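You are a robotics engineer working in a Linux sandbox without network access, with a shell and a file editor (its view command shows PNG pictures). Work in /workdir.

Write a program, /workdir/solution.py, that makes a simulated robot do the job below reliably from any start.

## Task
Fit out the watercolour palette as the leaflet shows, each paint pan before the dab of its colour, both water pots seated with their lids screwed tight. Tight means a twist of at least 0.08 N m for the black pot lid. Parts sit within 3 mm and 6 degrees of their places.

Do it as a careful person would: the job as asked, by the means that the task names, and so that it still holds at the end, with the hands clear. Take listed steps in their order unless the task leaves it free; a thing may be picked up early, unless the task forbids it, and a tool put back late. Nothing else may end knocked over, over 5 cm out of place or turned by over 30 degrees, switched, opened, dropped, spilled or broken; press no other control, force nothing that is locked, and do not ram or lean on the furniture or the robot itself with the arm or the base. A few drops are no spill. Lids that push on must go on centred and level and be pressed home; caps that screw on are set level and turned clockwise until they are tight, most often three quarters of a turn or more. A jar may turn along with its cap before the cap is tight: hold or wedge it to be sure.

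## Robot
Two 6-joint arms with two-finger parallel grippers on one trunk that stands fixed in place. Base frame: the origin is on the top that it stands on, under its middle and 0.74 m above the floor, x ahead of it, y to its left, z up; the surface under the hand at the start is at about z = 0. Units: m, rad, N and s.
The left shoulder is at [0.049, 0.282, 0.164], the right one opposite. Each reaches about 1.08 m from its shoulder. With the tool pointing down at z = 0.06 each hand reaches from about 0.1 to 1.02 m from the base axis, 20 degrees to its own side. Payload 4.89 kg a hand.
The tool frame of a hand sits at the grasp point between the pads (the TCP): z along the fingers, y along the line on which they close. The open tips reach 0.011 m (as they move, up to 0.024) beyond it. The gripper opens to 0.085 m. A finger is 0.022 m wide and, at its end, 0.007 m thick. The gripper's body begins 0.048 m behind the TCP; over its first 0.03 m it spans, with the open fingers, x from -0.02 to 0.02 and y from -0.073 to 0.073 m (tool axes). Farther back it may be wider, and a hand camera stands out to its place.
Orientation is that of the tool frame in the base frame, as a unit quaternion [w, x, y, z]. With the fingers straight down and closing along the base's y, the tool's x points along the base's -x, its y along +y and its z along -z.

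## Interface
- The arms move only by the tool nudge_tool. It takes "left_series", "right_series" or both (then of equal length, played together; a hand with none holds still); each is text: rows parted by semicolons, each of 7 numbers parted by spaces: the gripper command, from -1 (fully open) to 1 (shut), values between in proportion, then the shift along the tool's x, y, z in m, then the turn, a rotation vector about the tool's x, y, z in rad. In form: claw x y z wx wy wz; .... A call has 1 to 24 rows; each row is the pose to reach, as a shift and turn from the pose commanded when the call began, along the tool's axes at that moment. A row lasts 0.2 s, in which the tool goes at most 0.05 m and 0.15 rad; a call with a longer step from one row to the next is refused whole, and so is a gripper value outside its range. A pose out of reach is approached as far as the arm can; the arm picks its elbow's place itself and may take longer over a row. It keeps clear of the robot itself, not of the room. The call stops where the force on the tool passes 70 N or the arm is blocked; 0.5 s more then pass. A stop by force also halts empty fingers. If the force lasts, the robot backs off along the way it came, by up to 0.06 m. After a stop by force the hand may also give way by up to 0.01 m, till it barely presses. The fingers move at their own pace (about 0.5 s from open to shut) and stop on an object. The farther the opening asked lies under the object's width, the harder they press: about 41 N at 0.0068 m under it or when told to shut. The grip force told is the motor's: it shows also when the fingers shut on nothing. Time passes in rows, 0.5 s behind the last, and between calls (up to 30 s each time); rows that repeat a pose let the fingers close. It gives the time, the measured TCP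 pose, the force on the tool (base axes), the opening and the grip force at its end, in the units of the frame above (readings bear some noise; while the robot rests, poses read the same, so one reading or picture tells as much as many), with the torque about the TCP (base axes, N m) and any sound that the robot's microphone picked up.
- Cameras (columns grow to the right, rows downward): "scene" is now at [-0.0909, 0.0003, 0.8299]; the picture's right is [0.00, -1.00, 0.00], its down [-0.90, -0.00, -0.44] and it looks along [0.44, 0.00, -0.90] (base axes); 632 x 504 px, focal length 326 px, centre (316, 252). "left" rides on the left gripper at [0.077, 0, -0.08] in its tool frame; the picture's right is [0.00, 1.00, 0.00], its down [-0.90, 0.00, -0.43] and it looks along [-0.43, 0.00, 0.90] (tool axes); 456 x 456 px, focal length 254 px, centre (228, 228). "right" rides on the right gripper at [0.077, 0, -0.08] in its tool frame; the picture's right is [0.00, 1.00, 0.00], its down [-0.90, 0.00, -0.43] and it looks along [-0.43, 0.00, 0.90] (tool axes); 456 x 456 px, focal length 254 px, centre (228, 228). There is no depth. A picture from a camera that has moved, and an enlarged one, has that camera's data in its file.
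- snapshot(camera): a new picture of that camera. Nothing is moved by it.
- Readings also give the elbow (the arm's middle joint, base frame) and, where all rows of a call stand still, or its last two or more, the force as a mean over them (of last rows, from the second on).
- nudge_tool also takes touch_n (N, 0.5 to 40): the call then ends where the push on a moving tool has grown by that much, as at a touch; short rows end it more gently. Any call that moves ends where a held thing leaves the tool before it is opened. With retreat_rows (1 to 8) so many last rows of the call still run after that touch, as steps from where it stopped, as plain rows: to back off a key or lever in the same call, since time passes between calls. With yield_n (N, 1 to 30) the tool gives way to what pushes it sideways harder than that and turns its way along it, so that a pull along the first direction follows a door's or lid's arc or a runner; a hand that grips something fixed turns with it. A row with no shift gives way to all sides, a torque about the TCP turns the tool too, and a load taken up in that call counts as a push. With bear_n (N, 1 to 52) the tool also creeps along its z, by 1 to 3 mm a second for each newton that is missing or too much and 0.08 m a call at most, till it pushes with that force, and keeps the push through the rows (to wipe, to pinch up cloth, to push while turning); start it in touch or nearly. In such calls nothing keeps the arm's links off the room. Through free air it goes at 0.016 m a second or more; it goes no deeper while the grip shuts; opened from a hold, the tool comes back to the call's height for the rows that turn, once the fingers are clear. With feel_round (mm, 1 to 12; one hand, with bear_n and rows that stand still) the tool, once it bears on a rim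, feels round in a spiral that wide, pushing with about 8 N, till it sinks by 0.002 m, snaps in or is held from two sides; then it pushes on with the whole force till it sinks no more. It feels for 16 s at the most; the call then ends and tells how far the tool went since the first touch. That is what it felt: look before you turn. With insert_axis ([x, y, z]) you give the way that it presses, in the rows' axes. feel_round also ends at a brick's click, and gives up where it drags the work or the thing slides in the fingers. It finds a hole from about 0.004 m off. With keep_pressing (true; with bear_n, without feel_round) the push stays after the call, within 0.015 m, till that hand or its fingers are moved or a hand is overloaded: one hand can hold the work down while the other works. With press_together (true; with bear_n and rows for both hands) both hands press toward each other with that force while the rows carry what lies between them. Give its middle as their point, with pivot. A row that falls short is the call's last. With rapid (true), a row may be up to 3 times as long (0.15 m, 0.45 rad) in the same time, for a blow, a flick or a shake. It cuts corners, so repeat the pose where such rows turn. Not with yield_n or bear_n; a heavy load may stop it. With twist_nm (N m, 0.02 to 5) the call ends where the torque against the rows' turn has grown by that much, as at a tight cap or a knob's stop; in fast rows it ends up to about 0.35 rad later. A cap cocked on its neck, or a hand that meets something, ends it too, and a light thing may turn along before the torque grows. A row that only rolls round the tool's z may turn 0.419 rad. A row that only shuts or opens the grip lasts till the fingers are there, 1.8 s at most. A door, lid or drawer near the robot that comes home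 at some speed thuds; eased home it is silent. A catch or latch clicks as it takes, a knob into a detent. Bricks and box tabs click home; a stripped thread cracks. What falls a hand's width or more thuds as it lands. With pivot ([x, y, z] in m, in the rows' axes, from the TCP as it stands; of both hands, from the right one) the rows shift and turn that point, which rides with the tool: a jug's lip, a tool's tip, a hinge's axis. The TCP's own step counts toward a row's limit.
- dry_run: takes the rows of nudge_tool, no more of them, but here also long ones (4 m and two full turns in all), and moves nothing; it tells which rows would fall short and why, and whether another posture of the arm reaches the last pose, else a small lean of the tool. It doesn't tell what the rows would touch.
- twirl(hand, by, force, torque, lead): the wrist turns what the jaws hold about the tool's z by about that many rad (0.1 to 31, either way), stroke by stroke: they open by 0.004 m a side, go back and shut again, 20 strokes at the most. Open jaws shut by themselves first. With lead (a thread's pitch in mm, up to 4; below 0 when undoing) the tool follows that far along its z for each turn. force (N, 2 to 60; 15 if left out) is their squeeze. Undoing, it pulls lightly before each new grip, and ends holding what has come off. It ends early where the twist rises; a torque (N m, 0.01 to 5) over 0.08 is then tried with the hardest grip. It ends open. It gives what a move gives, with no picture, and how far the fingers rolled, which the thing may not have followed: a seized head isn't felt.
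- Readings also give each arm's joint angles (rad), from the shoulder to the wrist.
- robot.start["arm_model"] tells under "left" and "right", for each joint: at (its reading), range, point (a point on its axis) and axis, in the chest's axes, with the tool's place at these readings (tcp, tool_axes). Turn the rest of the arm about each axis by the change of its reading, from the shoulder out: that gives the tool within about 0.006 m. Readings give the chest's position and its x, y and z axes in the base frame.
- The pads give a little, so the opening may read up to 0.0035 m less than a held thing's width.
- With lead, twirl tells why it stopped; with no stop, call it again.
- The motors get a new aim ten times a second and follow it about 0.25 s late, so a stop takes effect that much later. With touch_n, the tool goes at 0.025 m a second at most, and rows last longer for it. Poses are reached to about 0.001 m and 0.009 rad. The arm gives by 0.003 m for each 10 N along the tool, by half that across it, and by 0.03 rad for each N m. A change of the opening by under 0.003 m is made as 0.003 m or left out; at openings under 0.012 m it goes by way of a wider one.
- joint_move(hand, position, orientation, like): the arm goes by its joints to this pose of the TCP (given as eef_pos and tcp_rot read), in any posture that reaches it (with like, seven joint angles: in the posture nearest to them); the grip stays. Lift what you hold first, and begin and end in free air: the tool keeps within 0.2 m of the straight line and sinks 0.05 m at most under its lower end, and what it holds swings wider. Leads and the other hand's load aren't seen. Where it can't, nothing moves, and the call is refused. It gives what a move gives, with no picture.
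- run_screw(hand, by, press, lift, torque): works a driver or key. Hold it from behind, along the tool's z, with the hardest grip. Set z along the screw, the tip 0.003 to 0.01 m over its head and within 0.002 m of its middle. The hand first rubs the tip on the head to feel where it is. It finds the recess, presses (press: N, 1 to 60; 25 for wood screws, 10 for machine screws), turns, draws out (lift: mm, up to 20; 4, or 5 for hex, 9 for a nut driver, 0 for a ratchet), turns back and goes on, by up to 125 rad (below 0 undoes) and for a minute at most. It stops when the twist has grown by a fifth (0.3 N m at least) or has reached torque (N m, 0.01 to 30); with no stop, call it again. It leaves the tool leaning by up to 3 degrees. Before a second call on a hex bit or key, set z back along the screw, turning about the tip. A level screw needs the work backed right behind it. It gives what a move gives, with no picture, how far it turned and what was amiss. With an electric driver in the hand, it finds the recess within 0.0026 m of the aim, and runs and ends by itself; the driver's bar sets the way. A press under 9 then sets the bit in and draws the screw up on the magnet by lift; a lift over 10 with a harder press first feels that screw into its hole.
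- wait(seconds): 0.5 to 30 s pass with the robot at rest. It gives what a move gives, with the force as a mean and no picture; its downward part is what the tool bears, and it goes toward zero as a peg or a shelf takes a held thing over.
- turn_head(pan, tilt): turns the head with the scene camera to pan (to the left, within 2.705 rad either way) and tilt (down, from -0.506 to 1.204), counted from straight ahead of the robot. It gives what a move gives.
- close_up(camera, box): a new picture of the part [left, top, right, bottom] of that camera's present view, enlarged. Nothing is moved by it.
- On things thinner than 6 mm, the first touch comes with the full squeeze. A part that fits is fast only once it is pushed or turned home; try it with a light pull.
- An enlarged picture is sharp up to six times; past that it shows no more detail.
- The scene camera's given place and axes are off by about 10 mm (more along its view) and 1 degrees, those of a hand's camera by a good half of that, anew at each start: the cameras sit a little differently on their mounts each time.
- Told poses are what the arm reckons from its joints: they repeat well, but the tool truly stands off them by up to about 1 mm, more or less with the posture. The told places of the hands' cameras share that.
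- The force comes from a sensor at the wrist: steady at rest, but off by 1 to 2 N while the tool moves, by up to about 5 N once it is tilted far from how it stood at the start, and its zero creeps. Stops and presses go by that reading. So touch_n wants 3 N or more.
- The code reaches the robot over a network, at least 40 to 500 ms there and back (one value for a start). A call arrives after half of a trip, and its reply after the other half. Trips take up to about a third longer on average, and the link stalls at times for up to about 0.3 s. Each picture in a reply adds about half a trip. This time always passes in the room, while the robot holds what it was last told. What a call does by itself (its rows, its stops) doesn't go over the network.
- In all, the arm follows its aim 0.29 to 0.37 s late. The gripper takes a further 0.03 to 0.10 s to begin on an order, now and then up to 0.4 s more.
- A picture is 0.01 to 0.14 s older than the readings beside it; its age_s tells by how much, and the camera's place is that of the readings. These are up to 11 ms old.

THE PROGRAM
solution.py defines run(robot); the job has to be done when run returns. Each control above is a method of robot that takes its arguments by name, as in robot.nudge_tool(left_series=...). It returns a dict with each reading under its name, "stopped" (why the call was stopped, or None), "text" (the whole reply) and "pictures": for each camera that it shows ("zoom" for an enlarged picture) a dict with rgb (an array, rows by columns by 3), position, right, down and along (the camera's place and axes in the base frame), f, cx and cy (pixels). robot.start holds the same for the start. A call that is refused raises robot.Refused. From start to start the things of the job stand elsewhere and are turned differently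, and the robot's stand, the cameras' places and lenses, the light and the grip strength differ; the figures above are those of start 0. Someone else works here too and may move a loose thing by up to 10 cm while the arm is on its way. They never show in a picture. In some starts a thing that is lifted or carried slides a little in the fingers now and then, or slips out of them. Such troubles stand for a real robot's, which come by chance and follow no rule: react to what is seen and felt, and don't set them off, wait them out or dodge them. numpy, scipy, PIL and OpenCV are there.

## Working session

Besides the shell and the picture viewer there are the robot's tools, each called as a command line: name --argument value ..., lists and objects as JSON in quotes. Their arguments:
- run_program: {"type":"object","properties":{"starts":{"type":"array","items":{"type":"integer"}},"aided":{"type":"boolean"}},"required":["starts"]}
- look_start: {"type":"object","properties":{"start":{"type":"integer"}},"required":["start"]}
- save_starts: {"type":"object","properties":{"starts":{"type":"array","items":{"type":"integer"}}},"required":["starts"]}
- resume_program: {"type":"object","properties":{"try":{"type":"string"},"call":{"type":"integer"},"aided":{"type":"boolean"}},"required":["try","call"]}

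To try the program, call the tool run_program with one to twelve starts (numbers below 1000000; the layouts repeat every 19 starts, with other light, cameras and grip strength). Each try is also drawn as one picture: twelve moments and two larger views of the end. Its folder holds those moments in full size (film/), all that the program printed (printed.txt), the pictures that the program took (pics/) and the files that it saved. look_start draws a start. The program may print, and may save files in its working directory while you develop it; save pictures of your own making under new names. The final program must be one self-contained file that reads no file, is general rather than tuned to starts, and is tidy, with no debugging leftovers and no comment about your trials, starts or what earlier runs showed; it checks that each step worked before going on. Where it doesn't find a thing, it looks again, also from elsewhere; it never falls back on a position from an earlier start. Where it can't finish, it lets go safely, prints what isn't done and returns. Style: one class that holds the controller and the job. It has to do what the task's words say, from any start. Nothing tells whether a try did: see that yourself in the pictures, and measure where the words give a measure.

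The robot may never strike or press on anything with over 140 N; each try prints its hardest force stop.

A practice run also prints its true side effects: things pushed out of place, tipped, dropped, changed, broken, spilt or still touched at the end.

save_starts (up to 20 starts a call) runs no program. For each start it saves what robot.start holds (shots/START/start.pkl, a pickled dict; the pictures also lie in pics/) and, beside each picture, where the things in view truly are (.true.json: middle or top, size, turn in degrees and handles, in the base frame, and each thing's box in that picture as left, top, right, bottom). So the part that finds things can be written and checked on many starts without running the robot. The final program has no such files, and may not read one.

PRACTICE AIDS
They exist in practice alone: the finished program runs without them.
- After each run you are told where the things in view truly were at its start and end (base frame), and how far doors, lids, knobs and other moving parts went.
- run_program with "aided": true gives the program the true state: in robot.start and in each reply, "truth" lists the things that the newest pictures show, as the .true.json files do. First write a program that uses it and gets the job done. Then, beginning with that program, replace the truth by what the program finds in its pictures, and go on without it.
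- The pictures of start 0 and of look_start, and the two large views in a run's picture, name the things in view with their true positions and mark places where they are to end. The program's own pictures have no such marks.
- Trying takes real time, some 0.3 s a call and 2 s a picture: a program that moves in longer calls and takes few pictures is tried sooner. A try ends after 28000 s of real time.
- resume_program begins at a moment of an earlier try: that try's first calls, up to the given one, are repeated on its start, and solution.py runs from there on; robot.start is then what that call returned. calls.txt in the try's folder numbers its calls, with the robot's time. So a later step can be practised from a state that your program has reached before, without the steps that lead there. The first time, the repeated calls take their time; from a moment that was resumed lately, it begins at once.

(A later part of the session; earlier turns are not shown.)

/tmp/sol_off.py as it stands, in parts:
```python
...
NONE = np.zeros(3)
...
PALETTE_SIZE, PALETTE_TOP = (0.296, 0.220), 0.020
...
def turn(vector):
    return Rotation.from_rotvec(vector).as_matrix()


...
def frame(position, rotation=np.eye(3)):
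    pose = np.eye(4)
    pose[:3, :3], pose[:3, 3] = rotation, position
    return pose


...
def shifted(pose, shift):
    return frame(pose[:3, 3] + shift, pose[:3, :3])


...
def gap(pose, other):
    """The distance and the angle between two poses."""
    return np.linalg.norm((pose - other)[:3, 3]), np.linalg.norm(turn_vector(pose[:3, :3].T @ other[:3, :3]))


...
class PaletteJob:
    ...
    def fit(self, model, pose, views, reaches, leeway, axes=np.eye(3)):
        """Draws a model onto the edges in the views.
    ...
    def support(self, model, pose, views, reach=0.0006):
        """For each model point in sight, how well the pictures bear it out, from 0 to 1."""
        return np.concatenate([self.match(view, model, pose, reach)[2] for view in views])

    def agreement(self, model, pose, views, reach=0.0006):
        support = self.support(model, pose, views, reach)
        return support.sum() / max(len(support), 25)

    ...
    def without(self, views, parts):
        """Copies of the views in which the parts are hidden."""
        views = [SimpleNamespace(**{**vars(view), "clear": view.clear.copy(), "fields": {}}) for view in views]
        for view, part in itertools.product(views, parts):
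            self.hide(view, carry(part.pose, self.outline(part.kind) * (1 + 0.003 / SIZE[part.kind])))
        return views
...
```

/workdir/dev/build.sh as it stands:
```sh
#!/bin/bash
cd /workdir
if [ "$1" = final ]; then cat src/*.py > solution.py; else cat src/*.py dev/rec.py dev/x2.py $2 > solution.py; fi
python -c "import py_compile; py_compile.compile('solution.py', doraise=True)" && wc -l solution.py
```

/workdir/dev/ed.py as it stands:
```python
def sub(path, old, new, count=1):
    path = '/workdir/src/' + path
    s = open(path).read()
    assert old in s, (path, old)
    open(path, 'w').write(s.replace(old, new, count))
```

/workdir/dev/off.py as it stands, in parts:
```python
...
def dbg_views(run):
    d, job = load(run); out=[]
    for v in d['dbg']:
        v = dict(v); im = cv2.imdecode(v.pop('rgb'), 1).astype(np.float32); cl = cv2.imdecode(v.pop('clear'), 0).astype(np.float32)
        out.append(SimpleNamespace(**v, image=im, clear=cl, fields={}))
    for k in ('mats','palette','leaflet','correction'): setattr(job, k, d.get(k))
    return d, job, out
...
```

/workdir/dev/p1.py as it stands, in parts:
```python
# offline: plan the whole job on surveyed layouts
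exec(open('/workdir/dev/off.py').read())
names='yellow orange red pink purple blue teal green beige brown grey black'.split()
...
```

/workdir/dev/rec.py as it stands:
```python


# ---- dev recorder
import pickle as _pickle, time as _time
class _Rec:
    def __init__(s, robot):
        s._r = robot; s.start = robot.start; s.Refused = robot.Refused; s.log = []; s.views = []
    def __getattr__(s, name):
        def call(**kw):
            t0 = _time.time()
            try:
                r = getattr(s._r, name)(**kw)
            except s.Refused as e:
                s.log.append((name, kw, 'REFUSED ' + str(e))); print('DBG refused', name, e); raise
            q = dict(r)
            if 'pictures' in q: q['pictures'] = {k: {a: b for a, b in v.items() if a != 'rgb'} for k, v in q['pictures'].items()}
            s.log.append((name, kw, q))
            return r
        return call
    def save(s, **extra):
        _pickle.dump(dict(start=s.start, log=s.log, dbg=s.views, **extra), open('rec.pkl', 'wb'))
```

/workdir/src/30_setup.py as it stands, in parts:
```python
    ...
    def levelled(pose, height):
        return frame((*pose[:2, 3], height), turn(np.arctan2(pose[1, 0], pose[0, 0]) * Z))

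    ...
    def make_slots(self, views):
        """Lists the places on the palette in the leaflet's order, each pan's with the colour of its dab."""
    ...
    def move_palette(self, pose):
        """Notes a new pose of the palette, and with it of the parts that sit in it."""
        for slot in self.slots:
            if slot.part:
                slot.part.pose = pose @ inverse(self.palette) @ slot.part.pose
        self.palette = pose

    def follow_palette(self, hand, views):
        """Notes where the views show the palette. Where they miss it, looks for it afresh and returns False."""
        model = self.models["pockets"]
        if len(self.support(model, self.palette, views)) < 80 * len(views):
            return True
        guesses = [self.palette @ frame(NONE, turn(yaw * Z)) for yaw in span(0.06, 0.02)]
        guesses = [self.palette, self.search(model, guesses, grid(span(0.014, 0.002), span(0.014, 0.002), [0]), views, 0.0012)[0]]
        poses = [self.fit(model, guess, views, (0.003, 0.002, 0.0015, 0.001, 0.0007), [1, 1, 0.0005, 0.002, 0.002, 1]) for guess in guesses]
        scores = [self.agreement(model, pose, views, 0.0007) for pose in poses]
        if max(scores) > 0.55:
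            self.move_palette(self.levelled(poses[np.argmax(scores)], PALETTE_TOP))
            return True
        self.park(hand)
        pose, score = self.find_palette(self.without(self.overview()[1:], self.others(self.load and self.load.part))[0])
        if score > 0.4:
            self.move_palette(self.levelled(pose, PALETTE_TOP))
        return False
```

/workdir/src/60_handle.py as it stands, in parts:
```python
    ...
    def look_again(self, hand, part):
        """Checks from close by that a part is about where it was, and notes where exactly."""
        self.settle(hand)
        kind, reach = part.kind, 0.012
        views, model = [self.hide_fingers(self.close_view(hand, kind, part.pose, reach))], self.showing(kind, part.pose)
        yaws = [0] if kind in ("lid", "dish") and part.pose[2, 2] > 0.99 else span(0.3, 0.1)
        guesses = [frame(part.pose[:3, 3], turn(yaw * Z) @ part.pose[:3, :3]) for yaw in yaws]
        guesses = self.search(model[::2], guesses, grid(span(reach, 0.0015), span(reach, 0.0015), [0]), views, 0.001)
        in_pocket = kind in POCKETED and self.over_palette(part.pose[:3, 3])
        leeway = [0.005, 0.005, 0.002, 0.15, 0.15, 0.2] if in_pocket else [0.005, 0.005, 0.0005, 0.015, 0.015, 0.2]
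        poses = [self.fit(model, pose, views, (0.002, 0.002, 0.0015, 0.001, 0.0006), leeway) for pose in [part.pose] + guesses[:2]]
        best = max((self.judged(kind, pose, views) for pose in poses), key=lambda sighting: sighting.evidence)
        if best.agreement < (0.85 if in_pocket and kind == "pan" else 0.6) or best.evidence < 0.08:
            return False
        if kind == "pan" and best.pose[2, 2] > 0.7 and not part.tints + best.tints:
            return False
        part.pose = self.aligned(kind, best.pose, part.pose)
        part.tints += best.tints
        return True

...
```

View /tmp/v.png

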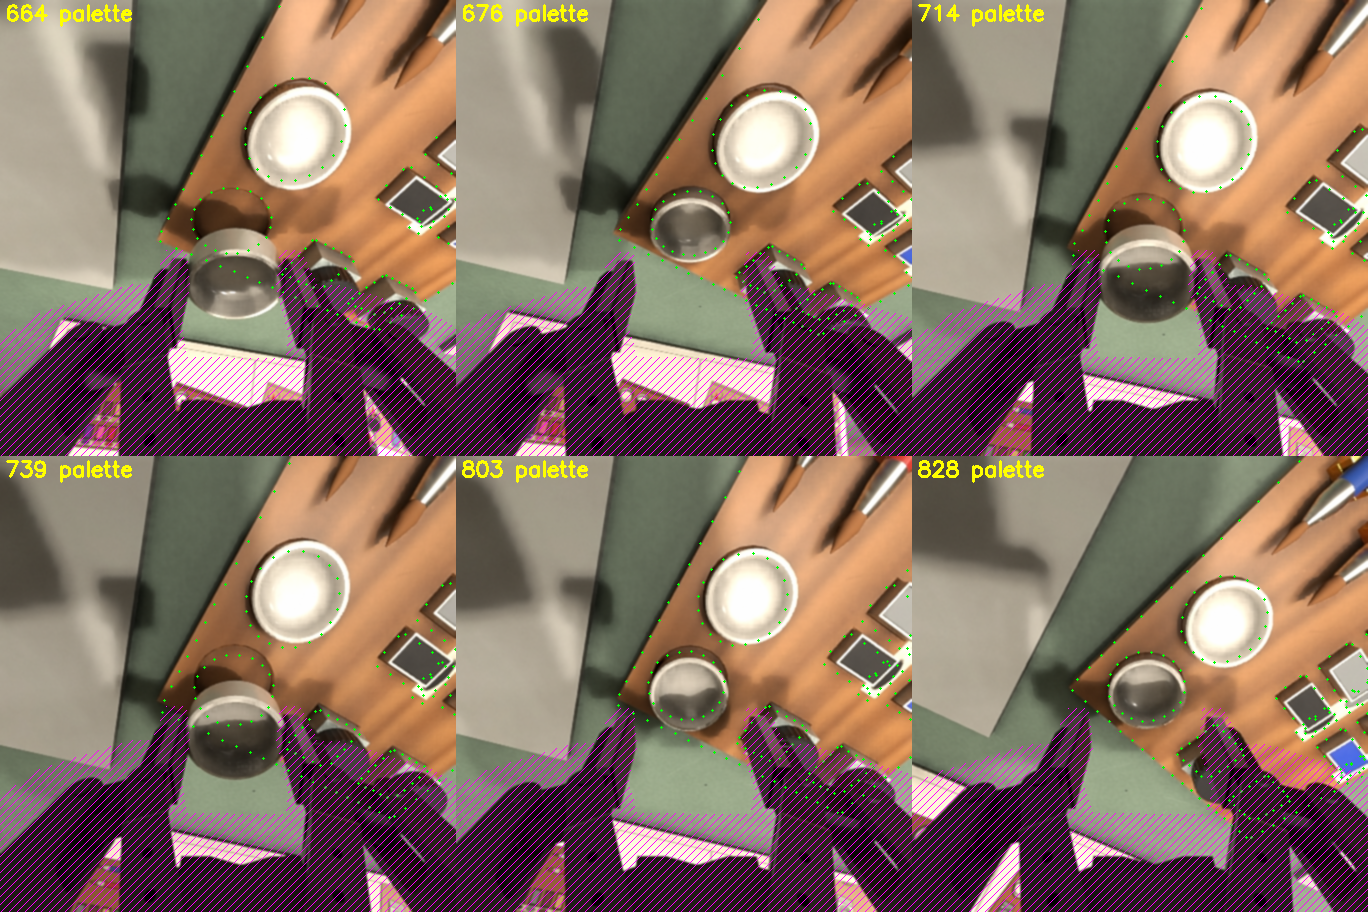

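```bash
cd /workdir; export OMP_NUM_THREADS=1 OPENBLAS_NUM_THREADS=1; python - <<'E'
exec(open('/workdir/dev/ed.py').read())
sub('30_setup.py', "< 80 * len(views):", "< 30 * len(views):")
sub('30_setup.py', """[1, 1, 0.0005, 0.002, 0.002, 1]) for guess in guesses]
        scores = [self.agreement(model, pose, views, 0.0007) for pose in poses]
        if max(scores) > 0.55:
            self.move_palette(self.levelled(poses[np.argmax(scores)], PALETTE_TOP))
""", """leeway) for guess in guesses]
        scores = np.array([self.agreement(model, pose, views, 0.0007) for pose in poses])
        if scores.max() > 0.55:
            self.move_palette(self.levelled(poses[np.argmax(scores - (0, 0.08))], PALETTE_TOP))
""")
sub('30_setup.py', """        poses = [self.fit(model, guess, views, (0.003, 0.002, 0.0015, 0.001, 0.0007), leeway)""", """        leeway = [0.005, 0.005, 0.0005, 0.002, 0.002, 0.01]
        poses = [self.fit(model, guess, views, (0.003, 0.002, 0.0015, 0.001, 0.0007), leeway)""")
sub('60_handle.py', """        poses = [self.fit(model, pose, views, (0.002, 0.002, 0.0015, 0.001, 0.0006), leeway) for pose in [part.pose] + guesses[:2]]
""", """        guesses = [part.pose] + guesses[:2]
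        if in_pocket and kind == "pan":
            guesses += [shifted(part.pose, 0.002 * Z) @ frame(NONE, turn(0.26 * axis)) for axis in (X, -X, Y, -Y)]
        poses = [self.fit(model, pose, views, (0.002, 0.002, 0.0015, 0.001, 0.0006), leeway) for pose in guesses]
""")
E
cat > dev/f1.py <<'E'
exec(open('/workdir/dev/off.py').read())
import collections
rows=[]
for run in sys.argv[1:]:
    d,job,vs=dbg_views('runs/'+run); job.make_slots([]); prev=None
    job.park=lambda h: None
    def ov(): raise KeyError
    job.overview=ov
    for v in vs:
        if v.tag!='palette': continue
        r=d['log'][v.call-1][2]
        tp=[t for t in r['truth'] if 'palette' in t['name']]
        if not tp: continue
        t=tp[0]; old=v.items[0][1]
        if prev is None or gap(prev,old)[0]>0.012: prev=old
        job.palette=prev; job.parts=[]
        parts=[]
        for s in job.slots:
            p=old@s.place
            if any(np.linalg.norm(np.subtract(q['centre'],p[:3,3])[:2])<0.008 for q in r['truth']) : parts.append(SimpleNamespace(kind=s.kind,pose=p))
        if v.opening<0.06 and r[v.camera+'_grip_force']>5:
            k='dish' if v.opening>0.045 else 'pot' if v.opening>0.033 else 'pan'
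            parts.append(SimpleNamespace(kind=k,pose=frame(v.tool[:3,3]+0.018*v.tool[:3,2],old[:3,:3])))
        vv=job.without([v],parts); n=len(job.support(job.models['pockets'],job.palette,vv))
        try: ok=job.follow_palette(v.camera,vv)
        except KeyError: ok=False
        e=np.linalg.norm(job.palette[:2,3]-t['centre'][:2])*1000; e0=np.linalg.norm(old[:2,3]-t['centre'][:2])*1000
        rows.append((n,e,e0))
        if not ok or e>2 or e0>2: print(run,v.call,n,ok,round(e,1),round(e0,1))
        prev=job.palette
rows=np.array(rows); print(len(rows),np.percentile(rows[:,1:],[50,90,99,100],axis=0))
E
(python dev/f1.py 017_start7 017_start8 017_start1 017_start2 017_start4 > /tmp/a.txt &  python dev/f1.py 017_start6 016_start3 016_start5 016_start13 016_start15 > /tmp/b.txt; wait); cat /tmp/a.txt /tmp/b.txt
```

```text
Traceback (most recent call last):
  File "/workdir/dev/f1.py", line 21, in <module>
    if v.opening<0.06 and r[v.camera+'_grip_force']>5:
                          ~^^^^^^^^^^^^^^^^^^^^^^^^
KeyError: 'left_grip_force'
Traceback (most recent call last):
  File "/workdir/dev/f1.py", line 21, in <module>
    if v.opening<0.06 and r[v.camera+'_grip_force']>5:
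                          ~^^^^^^^^^^^^^^^^^^^^^^^^
KeyError: 'left_grip_force'
```

```bash
cd /workdir; export OMP_NUM_THREADS=1 OPENBLAS_NUM_THREADS=1; python - <<'E'
s=open('dev/f1.py').read()
s=s.replace("r[v.camera+'_grip_force']>5","next(q[v.camera+'_grip_force'] for _,_,q in d['log'][v.call-1::-1] if isinstance(q,dict) and v.camera+'_grip_force' in q)>5")
open('dev/f1.py','w').write(s)
E
(python dev/f1.py 017_start7 017_start8 017_start1 017_start2 017_start4 > /tmp/a.txt &  python dev/f1.py 017_start6 016_start3 016_start5 016_start13 016_start15 > /tmp/b.txt; wait); cat /tmp/a.txt /tmp/b.txt
```

```text
017_start7 676 98 True 0.7 2.3
017_start7 689 72 True 0.6 2.3
017_start7 701 112 True 0.7 2.3
017_start7 714 74 True 0.7 2.3
017_start7 726 108 True 0.8 4.8
017_start7 739 89 True 0.9 4.8
017_start7 751 125 True 0.1 4.5
017_start7 764 90 True 0.3 4.5
017_start7 777 121 True 0.3 4.0
017_start7 790 91 True 0.3 4.0
017_start7 803 137 True 0.2 4.0
017_start7 816 92 True 0.4 4.0Traceback (most recent call last):
  File "/workdir/dev/f1.py", line 21, in <module>
    if v.opening<0.06 and next(q[v.camera+'_grip_force'] for _,_,q in d['log'][v.call-1::-1] if isinstance(q,dict) and v.camera+'_grip_force' in q)>5:
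       ^^^^^^^^^
AttributeError: 'types.SimpleNamespace' object has no attribute 'opening'
Traceback (most recent call last):
  File "/workdir/dev/f1.py", line 21, in <module>
    if v.opening<0.06 and next(q[v.camera+'_grip_force'] for _,_,q in d['log'][v.call-1::-1] if isinstance(q,dict) and v.camera+'_grip_force' in q)>5:
       ^^^^^^^^^
AttributeError: 'types.SimpleNamespace' object has no attribute 'opening'
```

```bash
cd /workdir; export OMP_NUM_THREADS=1 OPENBLAS_NUM_THREADS=1; sed -i "s/if v.tag!='palette': continue/if v.tag!='palette' or v.camera=='scene': continue/" dev/f1.py
(python dev/f1.py 017_start8 017_start1 017_start2 017_start4 > /tmp/a.txt &  python dev/f1.py 017_start6 016_start3 016_start5 016_start13 016_start15 > /tmp/b.txt; wait); cat /tmp/a.txt /tmp/b.txt; dev/build.sh
```

```text
163 [[0.8491 0.8502]
 [1.2274 1.2327]
 [1.5471 1.5696]
 [1.854  1.9085]]
016_start3 679 64 True 0.7 2.2
016_start13 241 329 True 2.1 2.1
016_start13 425 360 True 2.0 2.0
132 [[1.0133 1.0149]
 [1.5516 1.5364]
 [1.9408 2.0976]
 [2.1443 2.1537]]
1788 solution.py
```

run_program --starts '[0,9,10,11,12,14,16,17,18]' --aided true

```text
start 0: the program ran to its end; ended at 1013 s after 773 calls; force stops 0; side effects: none; picture: runs/018_start0/film.png
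truly, at the start (base frame, m): studio palette middle [0.296, -0.021, 0.018], turned -174.0 degrees; yellow paint pan middle [0.353, 0.374, 0.017], turned -118.0 degrees; orange paint pan middle [0.455, 0.185, 0.017], turned 30.0 degrees; red paint pan middle [0.281, 0.209, 0.017], turned 8.0 degrees; pink paint pan middle [0.425, 0.276, 0.017], turned 28.0 degrees; purple paint pan middle [0.246, 0.387, 0.017], turned -178.0 degrees; blue paint pan middle [0.331, 0.221, 0.017], turned 43.0 degrees; teal paint pan middle [0.391, 0.204, 0.017], turned -132.0 degrees; green paint pan middle [0.194, 0.221, 0.017], turned -22.0 degrees; beige paint pan middle [0.513, 0.404, 0.011], turned 23.0 degrees; brown paint pan middle [0.357, 0.424, 0.017], turned -111.0 degrees; grey paint pan middle [0.199, 0.316, 0.017], turned -105.0 degrees; square water pot middle [0.474, -0.238, 0.028], turned -103.0 degrees; white mixing dish middle [0.49, -0.45, 0.018], turned -117.0 degrees; square water pot middle [0.473, -0.311, 0.028], turned 56.0 degrees; white mixing dish middle [0.365, -0.453, 0.018], turned -170.0 degrees
truly, at the end (base frame, m): studio palette middle [0.297, -0.021, 0.018], turned -174.0 degrees; yellow paint pan middle [0.431, -0.08, 0.023], turned -174.0 degrees; orange paint pan middle [0.398, -0.084, 0.023], turned 6.0 degrees; red paint pan middle [0.365, -0.087, 0.023], turned 5.0 degrees; pink paint pan middle [0.332, -0.09, 0.023], turned 6.0 degrees; purple paint pan middle [0.299, -0.093, 0.023], turned 6.0 degrees; blue paint pan middle [0.267, -0.097, 0.023], turned 6.0 degrees; teal paint pan middle [0.425, -0.021, 0.023], turned -175.0 degrees; green paint pan middle [0.392, -0.024, 0.023], turned 5.0 degrees; beige paint pan middle [0.36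, -0.027, 0.023], turned -175.0 degrees; brown paint pan middle [0.326, -0.031, 0.023], turned -174.0 degrees; grey paint pan middle [0.294, -0.034, 0.023], turned 5.0 degrees; black paint pan middle [0.261, -0.037, 0.023], turned 6.0 degrees; square water pot middle [0.192, -0.106, 0.03], turned -86.0 degrees; white mixing dish middle [0.18, 0.04, 0.024], turned -22.0 degrees; square water pot middle [0.185, -0.036, 0.03], turned -176.0 degrees
The palette is fitted out.
cpu 78 tries [3, 2, 2, 2, 2, 2, 2, 2, 2, 2, 3, 4, 2, 2, 2, 2, 2, 3, 2, 2]

start 9: the program ran to its end; ended at 991 s after 766 calls; force stops 0; side effects: none; picture: runs/018_start9/film.png
truly, at the start (base frame, m): studio palette middle [0.32, -0.029, 0.018], turned 167.0 degrees; yellow paint pan middle [0.265, 0.275, 0.017], turned -174.0 degrees; orange paint pan middle [0.389, 0.306, 0.017], turned -13.0 degrees; red paint pan middle [0.436, 0.359, 0.017], turned 173.0 degrees; pink paint pan middle [0.232, 0.198, 0.017], turned 139.0 degrees; purple paint pan middle [0.223, 0.383, 0.017], turned 79.0 degrees; blue paint pan middle [0.194, 0.325, 0.014], turned 128.0 degrees; teal paint pan middle [0.366, 0.172, 0.017], turned -47.0 degrees; green paint pan middle [0.396, 0.431, 0.014], turned 164.0 degrees; beige paint pan middle [0.324, 0.303, 0.017], turned -106.0 degrees; brown paint pan middle [0.281, 0.41, 0.017], turned -159.0 degrees; grey paint pan middle [0.451, 0.148, 0.008], turned -87.0 degrees; black paint pan middle [0.295, 0.368, 0.017], turned 88.0 degrees; square water pot middle [0.427, -0.381, 0.028], turned 111.0 degrees; white mixing dish middle [0.317, -0.254, 0.018], turned -102.0 degrees; square water pot middle [0.206, -0.213, 0.028], turned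 8.0 degrees
truly, at the end (base frame, m): studio palette middle [0.32, -0.03, 0.018], turned 167.0 degrees; yellow paint pan middle [0.43, -0.128, 0.023], turned 167.0 degrees; orange paint pan middle [0.397, -0.121, 0.023], turned -12.0 degrees; red paint pan middle [0.365, -0.114, 0.023], turned 168.0 degrees; pink paint pan middle [0.333, -0.107, 0.023], turned 167.0 degrees; purple paint pan middle [0.301, -0.1, 0.023], turned -13.0 degrees; blue paint pan middle [0.269, -0.092, 0.023], turned 167.0 degrees; teal paint pan middle [0.442, -0.07, 0.023], turned -13.0 degrees; green paint pan middle [0.41, -0.063, 0.023], turned 168.0 degrees; beige paint pan middle [0.378, -0.055, 0.023], turned 168.0 degrees; brown paint pan middle [0.345, -0.048, 0.023], turned 167.0 degrees; grey paint pan middle [0.314, -0.042, 0.023], turned -12.0 degrees; black paint pan middle [0.282, -0.034, 0.023], turned 168.0 degrees; square water pot middle [0.21, -0.01, 0.03], turned 166.0 degrees; white mixing dish middle [0.293, 0.05, 0.024], turned -50.0 degrees; square water pot middle [0.195, -0.078, 0.03], turned -13.0 degrees
The palette is fitted out.
cpu 59 tries [3, 2, 2, 2, 3, 4, 2, 2, 2, 3, 2, 3, 2, 2, 2, 3, 2, 2, 2, 2]

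start 10: the program ran to its end; ended at 915 s after 684 calls; force stops 0; side effects: none; picture: runs/018_start10/film.png
truly, at the start (base frame, m): studio palette middle [0.318, 0.085, 0.018], turned -90.0 degrees; red paint pan middle [0.369, 0.45, 0.017], turned -128.0 degrees; pink paint pan middle [0.272, 0.283, 0.017], turned -115.0 degrees; blue paint pan middle [0.318, 0.336, 0.017], turned 75.0 degrees; teal paint pan middle [0.413, 0.432, 0.017], turned -175.0 degrees; green paint pan middle [0.354, 0.284, 0.017], turned -141.0 degrees; beige paint pan middle [0.433, 0.387, 0.017], turned 4.0 degrees; brown paint pan middle [0.421, 0.533, 0.017], turned 44.0 degrees; grey paint pan middle [0.407, 0.321, 0.017], turned 126.0 degrees; black paint pan middle [0.503, 0.384, 0.013], turned -28.0 degrees; square water pot middle [0.438, -0.187, 0.028], turned -149.0 degrees; white mixing dish middle [0.453, -0.36, 0.017], turned 4.0 degrees; square water pot middle [0.394, -0.252, 0.028], turned -149.0 degrees; white mixing dish middle [0.333, -0.31, 0.018], turned -88.0 degrees; red watercolour brush middle [0.2, -0.225, 0.023], turned -88.0 degrees; blue watercolour brush middle [0.25, -0.238, 0.023], turned -88.0 degrees
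truly, at the end (base frame, m): studio palette middle [0.318, 0.082, 0.018], turned -90.0 degrees; yellow paint pan middle [0.39, 0.21, 0.023], turned 90.0 degrees; orange paint pan middle [0.39, 0.177, 0.023], turned -90.0 degrees; red paint pan middle [0.39, 0.144, 0.023], turned 90.0 degrees; pink paint pan middle [0.39, 0.111, 0.023], turned 90.0 degrees; purple paint pan middle [0.39, 0.078, 0.023], turned -90.0 degrees; blue paint pan middle [0.39, 0.045, 0.023], turned -90.0 degrees; teal paint pan middle [0.331, 0.21, 0.023], turned 90.0 degrees; green paint pan middle [0.331, 0.177, 0.023], turned 90.0 degrees; beige paint pan middle [0.331, 0.144, 0.023], turned -90.0 degrees; brown paint pan middle [0.33, 0.111, 0.023], turned -90.0 degrees; grey paint pan middle [0.33, 0.078, 0.023], turned 90.0 degrees; black paint pan middle [0.33, 0.045, 0.023], turned -90.0 degrees; square water pot middle [0.392, -0.03, 0.03], turned 179.0 degrees; white mixing dish middle [0.246, -0.028, 0.024], turned 174.0 degrees; square water pot middle [0.322, -0.03, 0.03], turned 179.0 degrees
The palette is fitted out.
cpu 49 tries [3, 2, 2, 2, 2, 2, 2, 2, 2, 2, 2, 2, 2, 2, 4, 2, 2, 2, 2, 3]

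start 11: the program ran to its end; ended at 923 s after 717 calls; force stops 0; side effects: none; picture: runs/018_start11/film.png
truly, at the start (base frame, m): studio palette middle [0.256, -0.023, 0.018], turned -87.0 degrees; yellow paint pan middle [0.455, 0.409, 0.017], turned 35.0 degrees; orange paint pan middle [0.432, 0.161, 0.015], turned 36.0 degrees; red paint pan middle [0.451, 0.243, 0.017], turned 168.0 degrees; pink paint pan middle [0.292, 0.216, 0.017], turned 59.0 degrees; purple paint pan middle [0.231, 0.325, 0.017], turned 110.0 degrees; teal paint pan middle [0.515, 0.309, 0.013], turned -126.0 degrees; green paint pan middle [0.383, 0.437, 0.013], turned -138.0 degrees; beige paint pan middle [0.401, 0.341, 0.017], turned 86.0 degrees; brown paint pan middle [0.316, 0.167, 0.017], turned 88.0 degrees; grey paint pan middle [0.35, 0.359, 0.017], turned 149.0 degrees; black paint pan middle [0.281, 0.36, 0.017], turned -41.0 degrees; square water pot middle [0.477, -0.228, 0.028], turned 87.0 degrees; white mixing dish middle [0.505, -0.392, 0.018], turned 35.0 degrees; square water pot middle [0.447, -0.303, 0.028], turned 64.0 degrees; white mixing dish middle [0.36, -0.443, 0.018], turned 33.0 degrees
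truly, at the end (base frame, m): studio palette middle [0.256, -0.024, 0.018], turned -87.0 degrees; yellow paint pan middle [0.321, 0.108, 0.023], turned -87.0 degrees; orange paint pan middle [0.323, 0.075, 0.023], turned -87.0 degrees; red paint pan middle [0.324, 0.042, 0.023], turned 94.0 degrees; pink paint pan middle [0.326, 0.009, 0.023], turned -88.0 degrees; purple paint pan middle [0.328, -0.024, 0.023], turned 93.0 degrees; blue paint pan middle [0.33, -0.057, 0.023], turned -87.0 degrees; teal paint pan middle [0.261, 0.105, 0.023], turned 93.0 degrees; green paint pan middle [0.263, 0.071, 0.023], turned 93.0 degrees; beige paint pan middle [0.265, 0.039, 0.023], turned -87.0 degrees; brown paint pan middle [0.266, 0.005, 0.023], turned 93.0 degrees; grey paint pan middle [0.268, -0.027, 0.023], turned 93.0 degrees; black paint pan middle [0.27, -0.06, 0.023], turned -87.0 degrees; square water pot middle [0.336, -0.132, 0.03], turned 92.0 degrees; white mixing dish middle [0.189, -0.138, 0.024], turned 99.0 degrees; square water pot middle [0.266, -0.136, 0.03], turned 92.0 degrees
The palette is fitted out.
cpu 51 tries [2, 2, 2, 2, 3, 4, 2, 2, 2, 2, 2, 4, 2, 2, 2, 2, 2, 2, 2, 2]

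start 12: the program ran to its end; ended at 1186 s after 835 calls; force stops 0; side effects: none; picture: runs/018_start12/film.png
truly, at the start (base frame, m): studio palette middle [0.318, -0.015, 0.018], turned -90.0 degrees; yellow paint pan middle [0.387, 0.297, 0.017], turned 73.0 degrees; orange paint pan middle [0.467, 0.166, 0.017], turned -31.0 degrees; red paint pan middle [0.207, 0.259, 0.017], turned -83.0 degrees; pink paint pan middle [0.237, 0.165, 0.015], turned -159.0 degrees; purple paint pan middle [0.418, 0.432, 0.014], turned -34.0 degrees; blue paint pan middle [0.272, 0.439, 0.013], turned 158.0 degrees; teal paint pan middle [0.312, 0.307, 0.017], turned -151.0 degrees; green paint pan middle [0.283, 0.257, 0.017], turned 84.0 degrees; beige paint pan middle [0.453, 0.327, 0.017], turned -7.0 degrees; brown paint pan middle [0.36, 0.18, 0.017], turned -44.0 degrees; grey paint pan middle [0.311, 0.39, 0.017], turned 3.0 degrees; black paint pan middle [0.206, 0.437, 0.014], turned -3.0 degrees; square water pot middle [0.442, -0.35, 0.028], turned -47.0 degrees; white mixing dish middle [0.474, -0.431, 0.018], turned 12.0 degrees; square water pot middle [0.189, -0.204, 0.024], turned 103.0 degrees
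truly, at the end (base frame, m): studio palette middle [0.317, -0.015, 0.018], turned -90.0 degrees; yellow paint pan middle [0.388, 0.113, 0.023], turned -90.0 degrees; orange paint pan middle [0.388, 0.08, 0.023], turned -90.0 degrees; red paint pan middle [0.388, 0.047, 0.023], turned -90.0 degrees; pink paint pan middle [0.389, 0.014, 0.023], turned 90.0 degrees; purple paint pan middle [0.389, -0.019, 0.023], turned -90.0 degrees; blue paint pan middle [0.389, -0.052, 0.023], turned 90.0 degrees; teal paint pan middle [0.328, 0.113, 0.023], turned 90.0 degrees; green paint pan middle [0.328, 0.08, 0.023], turned 91.0 degrees; beige paint pan middle [0.329, 0.047, 0.023], turned -90.0 degrees; brown paint pan middle [0.329, 0.014, 0.023], turned -90.0 degrees; grey paint pan middle [0.329, -0.019, 0.023], turned -90.0 degrees; black paint pan middle [0.329, -0.052, 0.023], turned -90.0 degrees; square water pot middle [0.322, -0.127, 0.03], turned -1.0 degrees; white mixing dish middle [0.246, -0.126, 0.024], turned 68.0 degrees; square water pot middle [0.392, -0.127, 0.03], turned -1.0 degrees
The palette is fitted out.
cpu 105 tries [2, 3, 2, 2, 2, 3, 2, 2, 2, 2, 2, 7, 2, 2, 2, 2, 4, 2, 2, 2]

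start 14: the program ran to its end; ended at 1302 s after 716 calls; force stops 0; side effects: none; picture: runs/018_start14/film.png
truly, at the start (base frame, m): studio palette middle [0.305, -0.051, 0.018], turned -180.0 degrees; yellow paint pan middle [0.342, 0.442, 0.011], turned 86.0 degrees; orange paint pan middle [0.457, 0.151, 0.011], turned -97.0 degrees; red paint pan middle [0.283, 0.282, 0.017], turned -17.0 degrees; pink paint pan middle [0.408, 0.357, 0.017], turned -163.0 degrees; purple paint pan middle [0.452, 0.373, 0.017], turned -153.0 degrees; blue paint pan middle [0.248, 0.434, 0.014], turned 35.0 degrees; teal paint pan middle [0.224, 0.357, 0.017], turned 103.0 degrees; green paint pan middle [0.319, 0.363, 0.017], turned 124.0 degrees; beige paint pan middle [0.375, 0.203, 0.017], turned 27.0 degrees; brown paint pan middle [0.418, 0.228, 0.017], turned 174.0 degrees; grey paint pan middle [0.469, 0.31, 0.017], turned 133.0 degrees; black paint pan middle [0.179, 0.199, 0.011], turned 164.0 degrees; square water pot middle [0.486, -0.244, 0.028], turned 13.0 degrees; white mixing dish middle [0.474, -0.447, 0.018], turned -115.0 degrees; square water pot middle [0.265, -0.451, 0.028], turned 81.0 degrees
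truly, at the end (base frame, m): studio palette middle [0.304, -0.051, 0.018], turned 180.0 degrees; yellow paint pan middle [0.432, -0.124, 0.023], turned 0.0 degrees; orange paint pan middle [0.399, -0.123, 0.023], turned -180.0 degrees; red paint pan middle [0.366, -0.124, 0.023], turned 0.0 degrees; pink paint pan middle [0.333, -0.124, 0.023], turned 180.0 degrees; purple paint pan middle [0.3, -0.123, 0.023], turned 180.0 degrees; blue paint pan middle [0.267, -0.123, 0.023], turned 180.0 degrees; teal paint pan middle [0.432, -0.064, 0.023], turned 180.0 degrees; green paint pan middle [0.399, -0.063, 0.023], turned 180.0 degrees; beige paint pan middle [0.366, -0.064, 0.023], turned 0.0 degrees; brown paint pan middle [0.333, -0.063, 0.023], turned 180.0 degrees; grey paint pan middle [0.3, -0.063, 0.023], turned -180.0 degrees; black paint pan middle [0.267, -0.063, 0.023], turned 180.0 degrees; square water pot middle [0.192, -0.124, 0.03], turned -1.0 degrees; white mixing dish middle [0.195, 0.022, 0.024], turned -57.0 degrees; square water pot middle [0.192, -0.054, 0.03], turned 179.0 degrees
The palette is fitted out.
cpu 71 tries [4, 2, 2, 2, 2, 2, 3, 2, 2, 2, 2, 2, 2, 2, 2, 2, 2, 2, 2, 2]

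start 16: the program ran to its end; ended at 884 s after 686 calls; force stops 0; side effects: none; picture: runs/018_start16/film.png
truly, at the start (base frame, m): studio palette middle [0.301, 0.087, 0.018], turned -90.0 degrees; yellow paint pan middle [0.426, 0.462, 0.017], turned 176.0 degrees; orange paint pan middle [0.491, 0.272, 0.017], turned -22.0 degrees; red paint pan middle [0.469, 0.483, 0.017], turned 171.0 degrees; pink paint pan middle [0.396, 0.325, 0.017], turned -49.0 degrees; purple paint pan middle [0.245, 0.311, 0.017], turned -129.0 degrees; teal paint pan middle [0.302, 0.468, 0.017], turned -180.0 degrees; green paint pan middle [0.488, 0.386, 0.017], turned 0.0 degrees; beige paint pan middle [0.411, 0.529, 0.016], turned -155.0 degrees; grey paint pan middle [0.218, 0.266, 0.017], turned 109.0 degrees; black paint pan middle [0.293, 0.541, 0.008], turned -91.0 degrees; square water pot middle [0.42, -0.266, 0.028], turned -61.0 degrees; white mixing dish middle [0.294, -0.362, 0.018], turned 165.0 degrees; square water pot middle [0.138, -0.284, 0.025], turned 141.0 degrees; white mixing dish middle [0.443, -0.188, 0.018], turned 42.0 degrees; red watercolour brush middle [0.198, -0.221, 0.023], turned -99.0 degrees
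truly, at the end (base frame, m): studio palette middle [0.297, 0.087, 0.018], turned -90.0 degrees; yellow paint pan middle [0.369, 0.215, 0.023], turned 90.0 degrees; orange paint pan middle [0.369, 0.182, 0.023], turned -90.0 degrees; red paint pan middle [0.369, 0.149, 0.023], turned 90.0 degrees; pink paint pan middle [0.369, 0.116, 0.023], turned -90.0 degrees; purple paint pan middle [0.369, 0.083, 0.023], turned -90.0 degrees; blue paint pan middle [0.369, 0.05, 0.023], turned 90.0 degrees; teal paint pan middle [0.309, 0.215, 0.023], turned 90.0 degrees; green paint pan middle [0.309, 0.181, 0.023], turned -90.0 degrees; beige paint pan middle [0.309, 0.149, 0.023], turned 91.0 degrees; brown paint pan middle [0.309, 0.115, 0.023], turned 90.0 degrees; grey paint pan middle [0.309, 0.082, 0.023], turned 90.0 degrees; black paint pan middle [0.309, 0.05, 0.023], turned 90.0 degrees; square water pot middle [0.371, -0.025, 0.03], turned -91.0 degrees; white mixing dish middle [0.226, -0.024, 0.024], turned -144.0 degrees; square water pot middle [0.301, -0.025, 0.03], turned 89.0 degrees
The palette is fitted out.
cpu 52 tries [2, 2, 2, 2, 2, 2, 2, 2, 2, 3, 2, 2, 2, 4, 2, 2, 2, 2, 2, 2]

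start 17: the program ran to its end; ended at 1212 s after 760 calls; force stops 0; side effects: none; picture: runs/018_start17/film.png
truly, at the start (base frame, m): studio palette middle [0.325, 0.005, 0.018], turned -2.0 degrees; yellow paint pan middle [0.388, 0.244, 0.017], turned -98.0 degrees; orange paint pan middle [0.325, 0.194, 0.017], turned -151.0 degrees; purple paint pan middle [0.441, 0.413, 0.015], turned 129.0 degrees; blue paint pan middle [0.243, 0.245, 0.017], turned -175.0 degrees; teal paint pan middle [0.268, 0.342, 0.017], turned -77.0 degrees; green paint pan middle [0.203, 0.176, 0.017], turned 179.0 degrees; beige paint pan middle [0.395, 0.322, 0.017], turned 114.0 degrees; brown paint pan middle [0.331, 0.265, 0.017], turned 54.0 degrees; grey paint pan middle [0.491, 0.41, 0.015], turned -14.0 degrees; black paint pan middle [0.243, 0.168, 0.017], turned -163.0 degrees; square water pot middle [0.431, -0.364, 0.028], turned 6.0 degrees; white mixing dish middle [0.438, -0.439, 0.018], turned 25.0 degrees; square water pot middle [0.376, -0.32, 0.028], turned -14.0 degrees; white mixing dish middle [0.314, -0.46, 0.018], turned 86.0 degrees; red watercolour brush middle [0.207, -0.327, 0.023], turned -91.0 degrees
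truly, at the end (base frame, m): studio palette middle [0.324, 0.005, 0.018], turned -2.0 degrees; yellow paint pan middle [0.199, 0.081, 0.023], turned 178.0 degrees; orange paint pan middle [0.232, 0.08, 0.023], turned 178.0 degrees; red paint pan middle [0.265, 0.079, 0.023], turned -2.0 degrees; pink paint pan middle [0.298, 0.078, 0.023], turned 178.0 degrees; purple paint pan middle [0.331, 0.077, 0.023], turned -2.0 degrees; blue paint pan middle [0.364, 0.075, 0.023], turned 178.0 degrees; teal paint pan middle [0.197, 0.021, 0.023], turned -2.0 degrees; green paint pan middle [0.23, 0.02, 0.023], turned 178.0 degrees; beige paint pan middle [0.263, 0.019, 0.023], turned 178.0 degrees; brown paint pan middle [0.296, 0.018, 0.023], turned -2.0 degrees; grey paint pan middle [0.329, 0.016, 0.023], turned -2.0 degrees; black paint pan middle [0.362, 0.015, 0.023], turned 178.0 degrees; square water pot middle [0.436, 0.005, 0.03], turned -3.0 degrees; white mixing dish middle [0.366, -0.068, 0.024], turned 81.0 degrees; square water pot middle [0.439, 0.075, 0.03], turned -2.0 degrees
The palette is fitted out.
cpu 55 tries [3, 2, 2, 4, 2, 2, 2, 2, 2, 2, 2, 2, 2, 3, 2, 2, 2, 2, 2, 2]

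start 18: the program ran to its end; ended at 1018 s after 645 calls; force stops 0; side effects: none; picture: runs/018_start18/film.png
truly, at the start (base frame, m): studio palette middle [0.25, 0.066, 0.018], turned -170.0 degrees; yellow paint pan middle [0.373, 0.451, 0.017], turned -1.0 degrees; orange paint pan middle [0.212, 0.26, 0.013], turned -62.0 degrees; red paint pan middle [0.478, 0.53, 0.017], turned -121.0 degrees; pink paint pan middle [0.368, 0.371, 0.017], turned -66.0 degrees; green paint pan middle [0.476, 0.369, 0.017], turned 137.0 degrees; beige paint pan middle [0.491, 0.428, 0.017], turned 40.0 degrees; black paint pan middle [0.484, 0.307, 0.017], turned -72.0 degrees; square water pot middle [0.426, -0.256, 0.028], turned 52.0 degrees; white mixing dish middle [0.471, -0.322, 0.018], turned 67.0 degrees; square water pot middle [0.284, -0.178, 0.028], turned -9.0 degrees; white mixing dish middle [0.332, -0.337, 0.018], turned 19.0 degrees; red watercolour brush middle [0.206, -0.296, 0.023], turned -70.0 degrees; blue watercolour brush middle [0.258, -0.293, 0.023], turned -70.0 degrees; black pot lid middle [0.328, -0.228, 0.016], turned 91.0 degrees; black pot lid middle [0.222, -0.191, 0.016], turned 116.0 degrees
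truly, at the end (base frame, m): studio palette middle [0.251, 0.065, 0.018], turned -170.0 degrees; yellow paint pan middle [0.389, 0.017, 0.023], turned 10.0 degrees; orange paint pan middle [0.356, 0.011, 0.023], turned 10.0 degrees; red paint pan middle [0.324, 0.005, 0.023], turned -170.0 degrees; pink paint pan middle [0.292, -0.001, 0.023], turned 10.0 degrees; purple paint pan middle [0.259, -0.006, 0.023], turned 10.0 degrees; blue paint pan middle [0.227, -0.012, 0.023], turned 10.0 degrees; teal paint pan middle [0.379, 0.076, 0.023], turned 10.0 degrees; green paint pan middle [0.346, 0.07, 0.023], turned -170.0 degrees; beige paint pan middle [0.314, 0.064, 0.023], turned 10.0 degrees; brown paint pan middle [0.282, 0.059, 0.023], turned 10.0 degrees; grey paint pan middle [0.249, 0.053, 0.023], turned -170.0 degrees; black paint pan middle [0.217, 0.047, 0.023], turned 10.0 degrees; square water pot middle [0.141, 0.042, 0.03], turned -171.0 degrees; white mixing dish middle [0.13, 0.118, 0.024], turned 142.0 degrees; square water pot middle [0.153, -0.027, 0.03], turned 99.0 degrees
The palette is fitted out.
cpu 56 tries [2, 2, 2, 2, 2, 2, 2, 2, 2, 2, 2, 2, 2, 2, 2, 24, 2, 2, 2, 2]
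```

```bash
cd /workdir; grep -n "lid of water pot 2" -A6 runs/018_start18/log.txt | cut -c1-230 | head -70; grep -n "try 2[34]" -A12 runs/018_start18/log.txt | cut -c1-230
```

```text
129:  724 #474 PLAN lid of water pot 2 try 1 lid@[ 328 -227   16] tilt 3 right cost 0.52 w 0.037 lean 3/0 
130-  724 #474   go FAILED right [ 0.33 -0.23  0.08] [ 0.05  0.   -1.  ]
131-  724 #474   pick FAILED
132:  724 #474 PLAN lid of water pot 2 try 2 lid@[ 328 -227   16] tilt 3 right cost 0.52 w 0.037 lean 3/0 
133-  724 #474   go FAILED right [ 0.33 -0.23  0.08] [ 0.05  0.   -1.  ]
134-  724 #474   pick FAILED
135:  724 #474 PLAN lid of water pot 2 try 3 lid@[ 328 -227   16] tilt 3 right cost 0.52 w 0.037 lean 3/0 
136-  724 #474   go FAILED right [ 0.33 -0.23  0.08] [ 0.05  0.   -1.  ]
137-  724 #474   pick FAILED
138:  724 #474 PLAN lid of water pot 2 try 4 lid@[ 328 -227   16] tilt 3 right cost 0.52 w 0.037 lean 3/0 
139-  724 #474   go FAILED right [ 0.33 -0.23  0.08] [ 0.05  0.   -1.  ]
140-  724 #474   pick FAILED
141:  724 #474 PLAN lid of water pot 2 try 5 lid@[ 328 -227   16] tilt 3 right cost 0.52 w 0.037 lean 3/0 
142-  724 #474   go FAILED right [ 0.33 -0.23  0.08] [ 0.05  0.   -1.  ]
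143-  724 #474   pick FAILED
144:  724 #474 PLAN lid of water pot 2 try 6 lid@[ 328 -227   16] tilt 3 right cost 0.52 w 0.037 lean 3/0 
145-  724 #474   go FAILED right [ 0.33 -0.23  0.08] [ 0.05  0.   -1.  ]
146-  724 #474   pick FAILED
147:  724 #474 PLAN lid of water pot 2 try 7 lid@[ 328 -227   16] tilt 3 right cost 0.52 w 0.037 lean 3/0 
148-  724 #474   go FAILED right [ 0.33 -0.23  0.08] [ 0.05  0.   -1.  ]
149-  724 #474   pick FAILED
150:  724 #474 PLAN lid of water pot 2 try 8 lid@[ 328 -227   16] tilt 3 right cost 0.53 w 0.037 lean 3/0 
151-  724 #474   go FAILED right [ 0.33 -0.23  0.08] [ 0.05  0.   -1.  ]
152-  724 #474   pick FAILED
153:  724 #474 PLAN lid of water pot 2 try 9 lid@[ 328 -227   16] tilt 3 right cost 0.53 w 0.037 lean 3/0 
154-  724 #474   go FAILED right [ 0.32 -0.23  0.08] [ 0.05  0.   -1.  ]
155-  724 #474   pick FAILED
156:  724 #474 PLAN lid of water pot 2 try 10 lid@[ 328 -227   16] tilt 3 right cost 0.53 w 0.037 lean 3/0 
157-  724 #474   go FAILED right [ 0.33 -0.23  0.08] [ 0.05  0.   -1.  ]
158-  724 #474   pick FAILED
159:  724 #474 PLAN lid of water pot 2 try 11 lid@[ 328 -227   16] tilt 3 right cost 0.54 w 0.037 lean 3/0 
160-  724 #474   go FAILED right [ 0.32 -0.23  0.08] [ 0.05  0.   -1.  ]
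161-  724 #474   pick FAILED
162:  724 #474 PLAN lid of water pot 2 try 12 lid@[ 328 -227   16] tilt 3 right cost 0.54 w 0.037 lean 3/0 
163-  724 #474   go FAILED right [ 0.32 -0.23  0.08] [ 0.05  0.   -1.  ]
164-  724 #474   pick FAILED
165:  724 #474 PLAN lid of water pot 2 try 13 lid@[ 328 -227   16] tilt 3 right cost 0.54 w 0.037 lean 3/0 
166-  724 #474   go FAILED right [ 0.32 -0.23  0.08] [ 0.05  0.   -1.  ]
167-  724 #474   pick FAILED
168:  724 #474 PLAN lid of water pot 2 try 14 lid@[ 328 -227   16] tilt 3 right cost 0.55 w 0.037 lean 3/0 
169-  724 #474   go FAILED right [ 0.32 -0.23  0.08] [ 0.05  0.   -1.  ]
170-  724 #474   pick FAILED
171:  724 #474 PLAN lid of water pot 2 try 15 lid@[ 328 -227   16] tilt 3 right cost 0.55 w 0.037 lean 3/0 
172-  724 #474   go FAILED right [ 0.33 -0.23  0.08] [ 0.05  0.   -1.  ]
173-  724 #474   pick FAILED
174:  724 #474 PLAN lid of water pot 2 try 16 lid@[ 328 -227   16] tilt 3 right cost 0.56 w 0.037 lean 3/0 
175-  724 #474   go FAILED right [ 0.32 -0.23  0.08] [ 0.05  0.   -1.  ]
176-  724 #474   pick FAILED
177:  724 #474 PLAN lid of water pot 2 try 17 lid@[ 328 -227   16] tilt 3 right cost 0.56 w 0.037 lean 3/0 
178-  724 #474   go FAILED right [ 0.33 -0.23  0.08] [ 0.05  0.   -1.  ]
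179-  724 #474   pick FAILED
180:  724 #474 PLAN lid of water pot 2 try 18 lid@[ 328 -227   16] tilt 3 right cost 0.57 w 0.037 lean 3/0 
181-  724 #474   go FAILED right [ 0.33 -0.23  0.08] [ 0.05  0.   -1.  ]
182-  724 #474   pick FAILED
183:  724 #474 PLAN lid of water pot 2 try 19 lid@[ 328 -227   16] tilt 3 right cost 0.58 w 0.037 lean 3/0 
184-  724 #474   go FAILED right [ 0.33 -0.23  0.08] [ 0.05  0.   -1.  ]
185-  724 #474   pick FAILED
186:  724 #474 PLAN lid of water pot 2 try 20 lid@[ 328 -227   16] tilt 3 right cost 0.58 w 0.037 lean 3/0 
187-  724 #474   go FAILED right [ 0.33 -0.23  0.08] [ 0.05  0.   -1.  ]
188-  724 #474   pick FAILED
189:  724 #474 PLAN lid of water pot 2 try 21 lid@[ 328 -227   16] tilt 3 right cost 0.59 w 0.037 lean 3/0 
190-  724 #474   go FAILED right [ 0.33 -0.23  0.08] [ 0.05  0.   -1.  ]
191-  724 #474   pick FAILED
192:  724 #474 PLAN lid of water pot 2 try 22 lid@[ 328 -227   16] tilt 3 right cost 0.60 w 0.037 lean 3/0 
193-  724 #474   go FAILED right [ 0.33 -0.23  0.08] [ 0.05  0.   -1.  ]
194-  724 #474   pick FAILED
195:  724 #474 PLAN lid of water pot 2 try 23 lid@[ 328 -227   16] tilt 3 right cost 0.78 w 0.037 lean 17/20 
196-  742 #478   again ag 0.93 d[-0.27 -0.02  0.07] r[-0.   0.3 -0. ]
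197-  753 #486   held ag [0.9  0.89 0.92 0.91 0.91 0.9 ] d[0.   0.24 0.79] r[-0.   5.8 -0. ]
198-  753 #487   palette ag [0.81 0.81] n 187 d[ 0.17 -0.09  0.  ] r[ 0.  0. -0.]
195:  724 #474 PLAN lid of water pot 2 try 23 lid@[ 328 -227   16] tilt 3 right cost 0.78 w 0.037 lean 17/20 
196-  742 #478   again ag 0.93 d[-0.27 -0.02  0.07] r[-0.   0.3 -0. ]
197-  753 #486   held ag [0.9  0.89 0.92 0.91 0.91 0.9 ] d[0.   0.24 0.79] r[-0.   5.8 -0. ]
198-  753 #487   palette ag [0.81 0.81] n 187 d[ 0.17 -0.09  0.  ] r[ 0.  0. -0.]
199-  762 #491   push 2.0s d[ 0.1  0.5 -0.3] r[-0.2 -0.1  0. ] []
200-  763 #492   press d[ 0.18  0.33 -0.7 ] r[ 0.1 -0.1 -0.3] F [-0.9 -0.9  7.2] calls 5
201-  768 #496   again ag 0.93 d[-0.85  0.07 -0.05] r[-0.  -0.3  0. ]
202-  768 #497   palette ag [0.81 0.81] n 262 d[-0.27  0.22  0.  ] r[0. 0. 0.]
203-  846 #529   tighten True zero 0.01 [-0.12, 0.01, 0.11, 0.11, 0.12, 0.13, 0.13, 0.15]
204-  850 #531   screw [(68.0, [2.5, -2.9, 3.3], 0.01), (66.7, [-0.1, -2.4, 4.3], 0.01), (65.1, [2.6, -3.4, 4.2], 0.01), (64.6, [0.8, -0.9, 1.2], -0.12)]
205-  850 #531 PLAN red brush try 1 brush@[ 206 -294   22] tilt 0 right cost 0.14 w 0.012 lean 14/14 
206-  856 #535   again ag 0.97 d[-0.37  0.12 -0.05] r[-0.5 -0.2  0.4]
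207-  869 #543   held ag [0.8  0.79 0.59 0.8  0.78 0.62] d[0.   0.36 0.91] r[ 0.  -0.4 -0.2]
```

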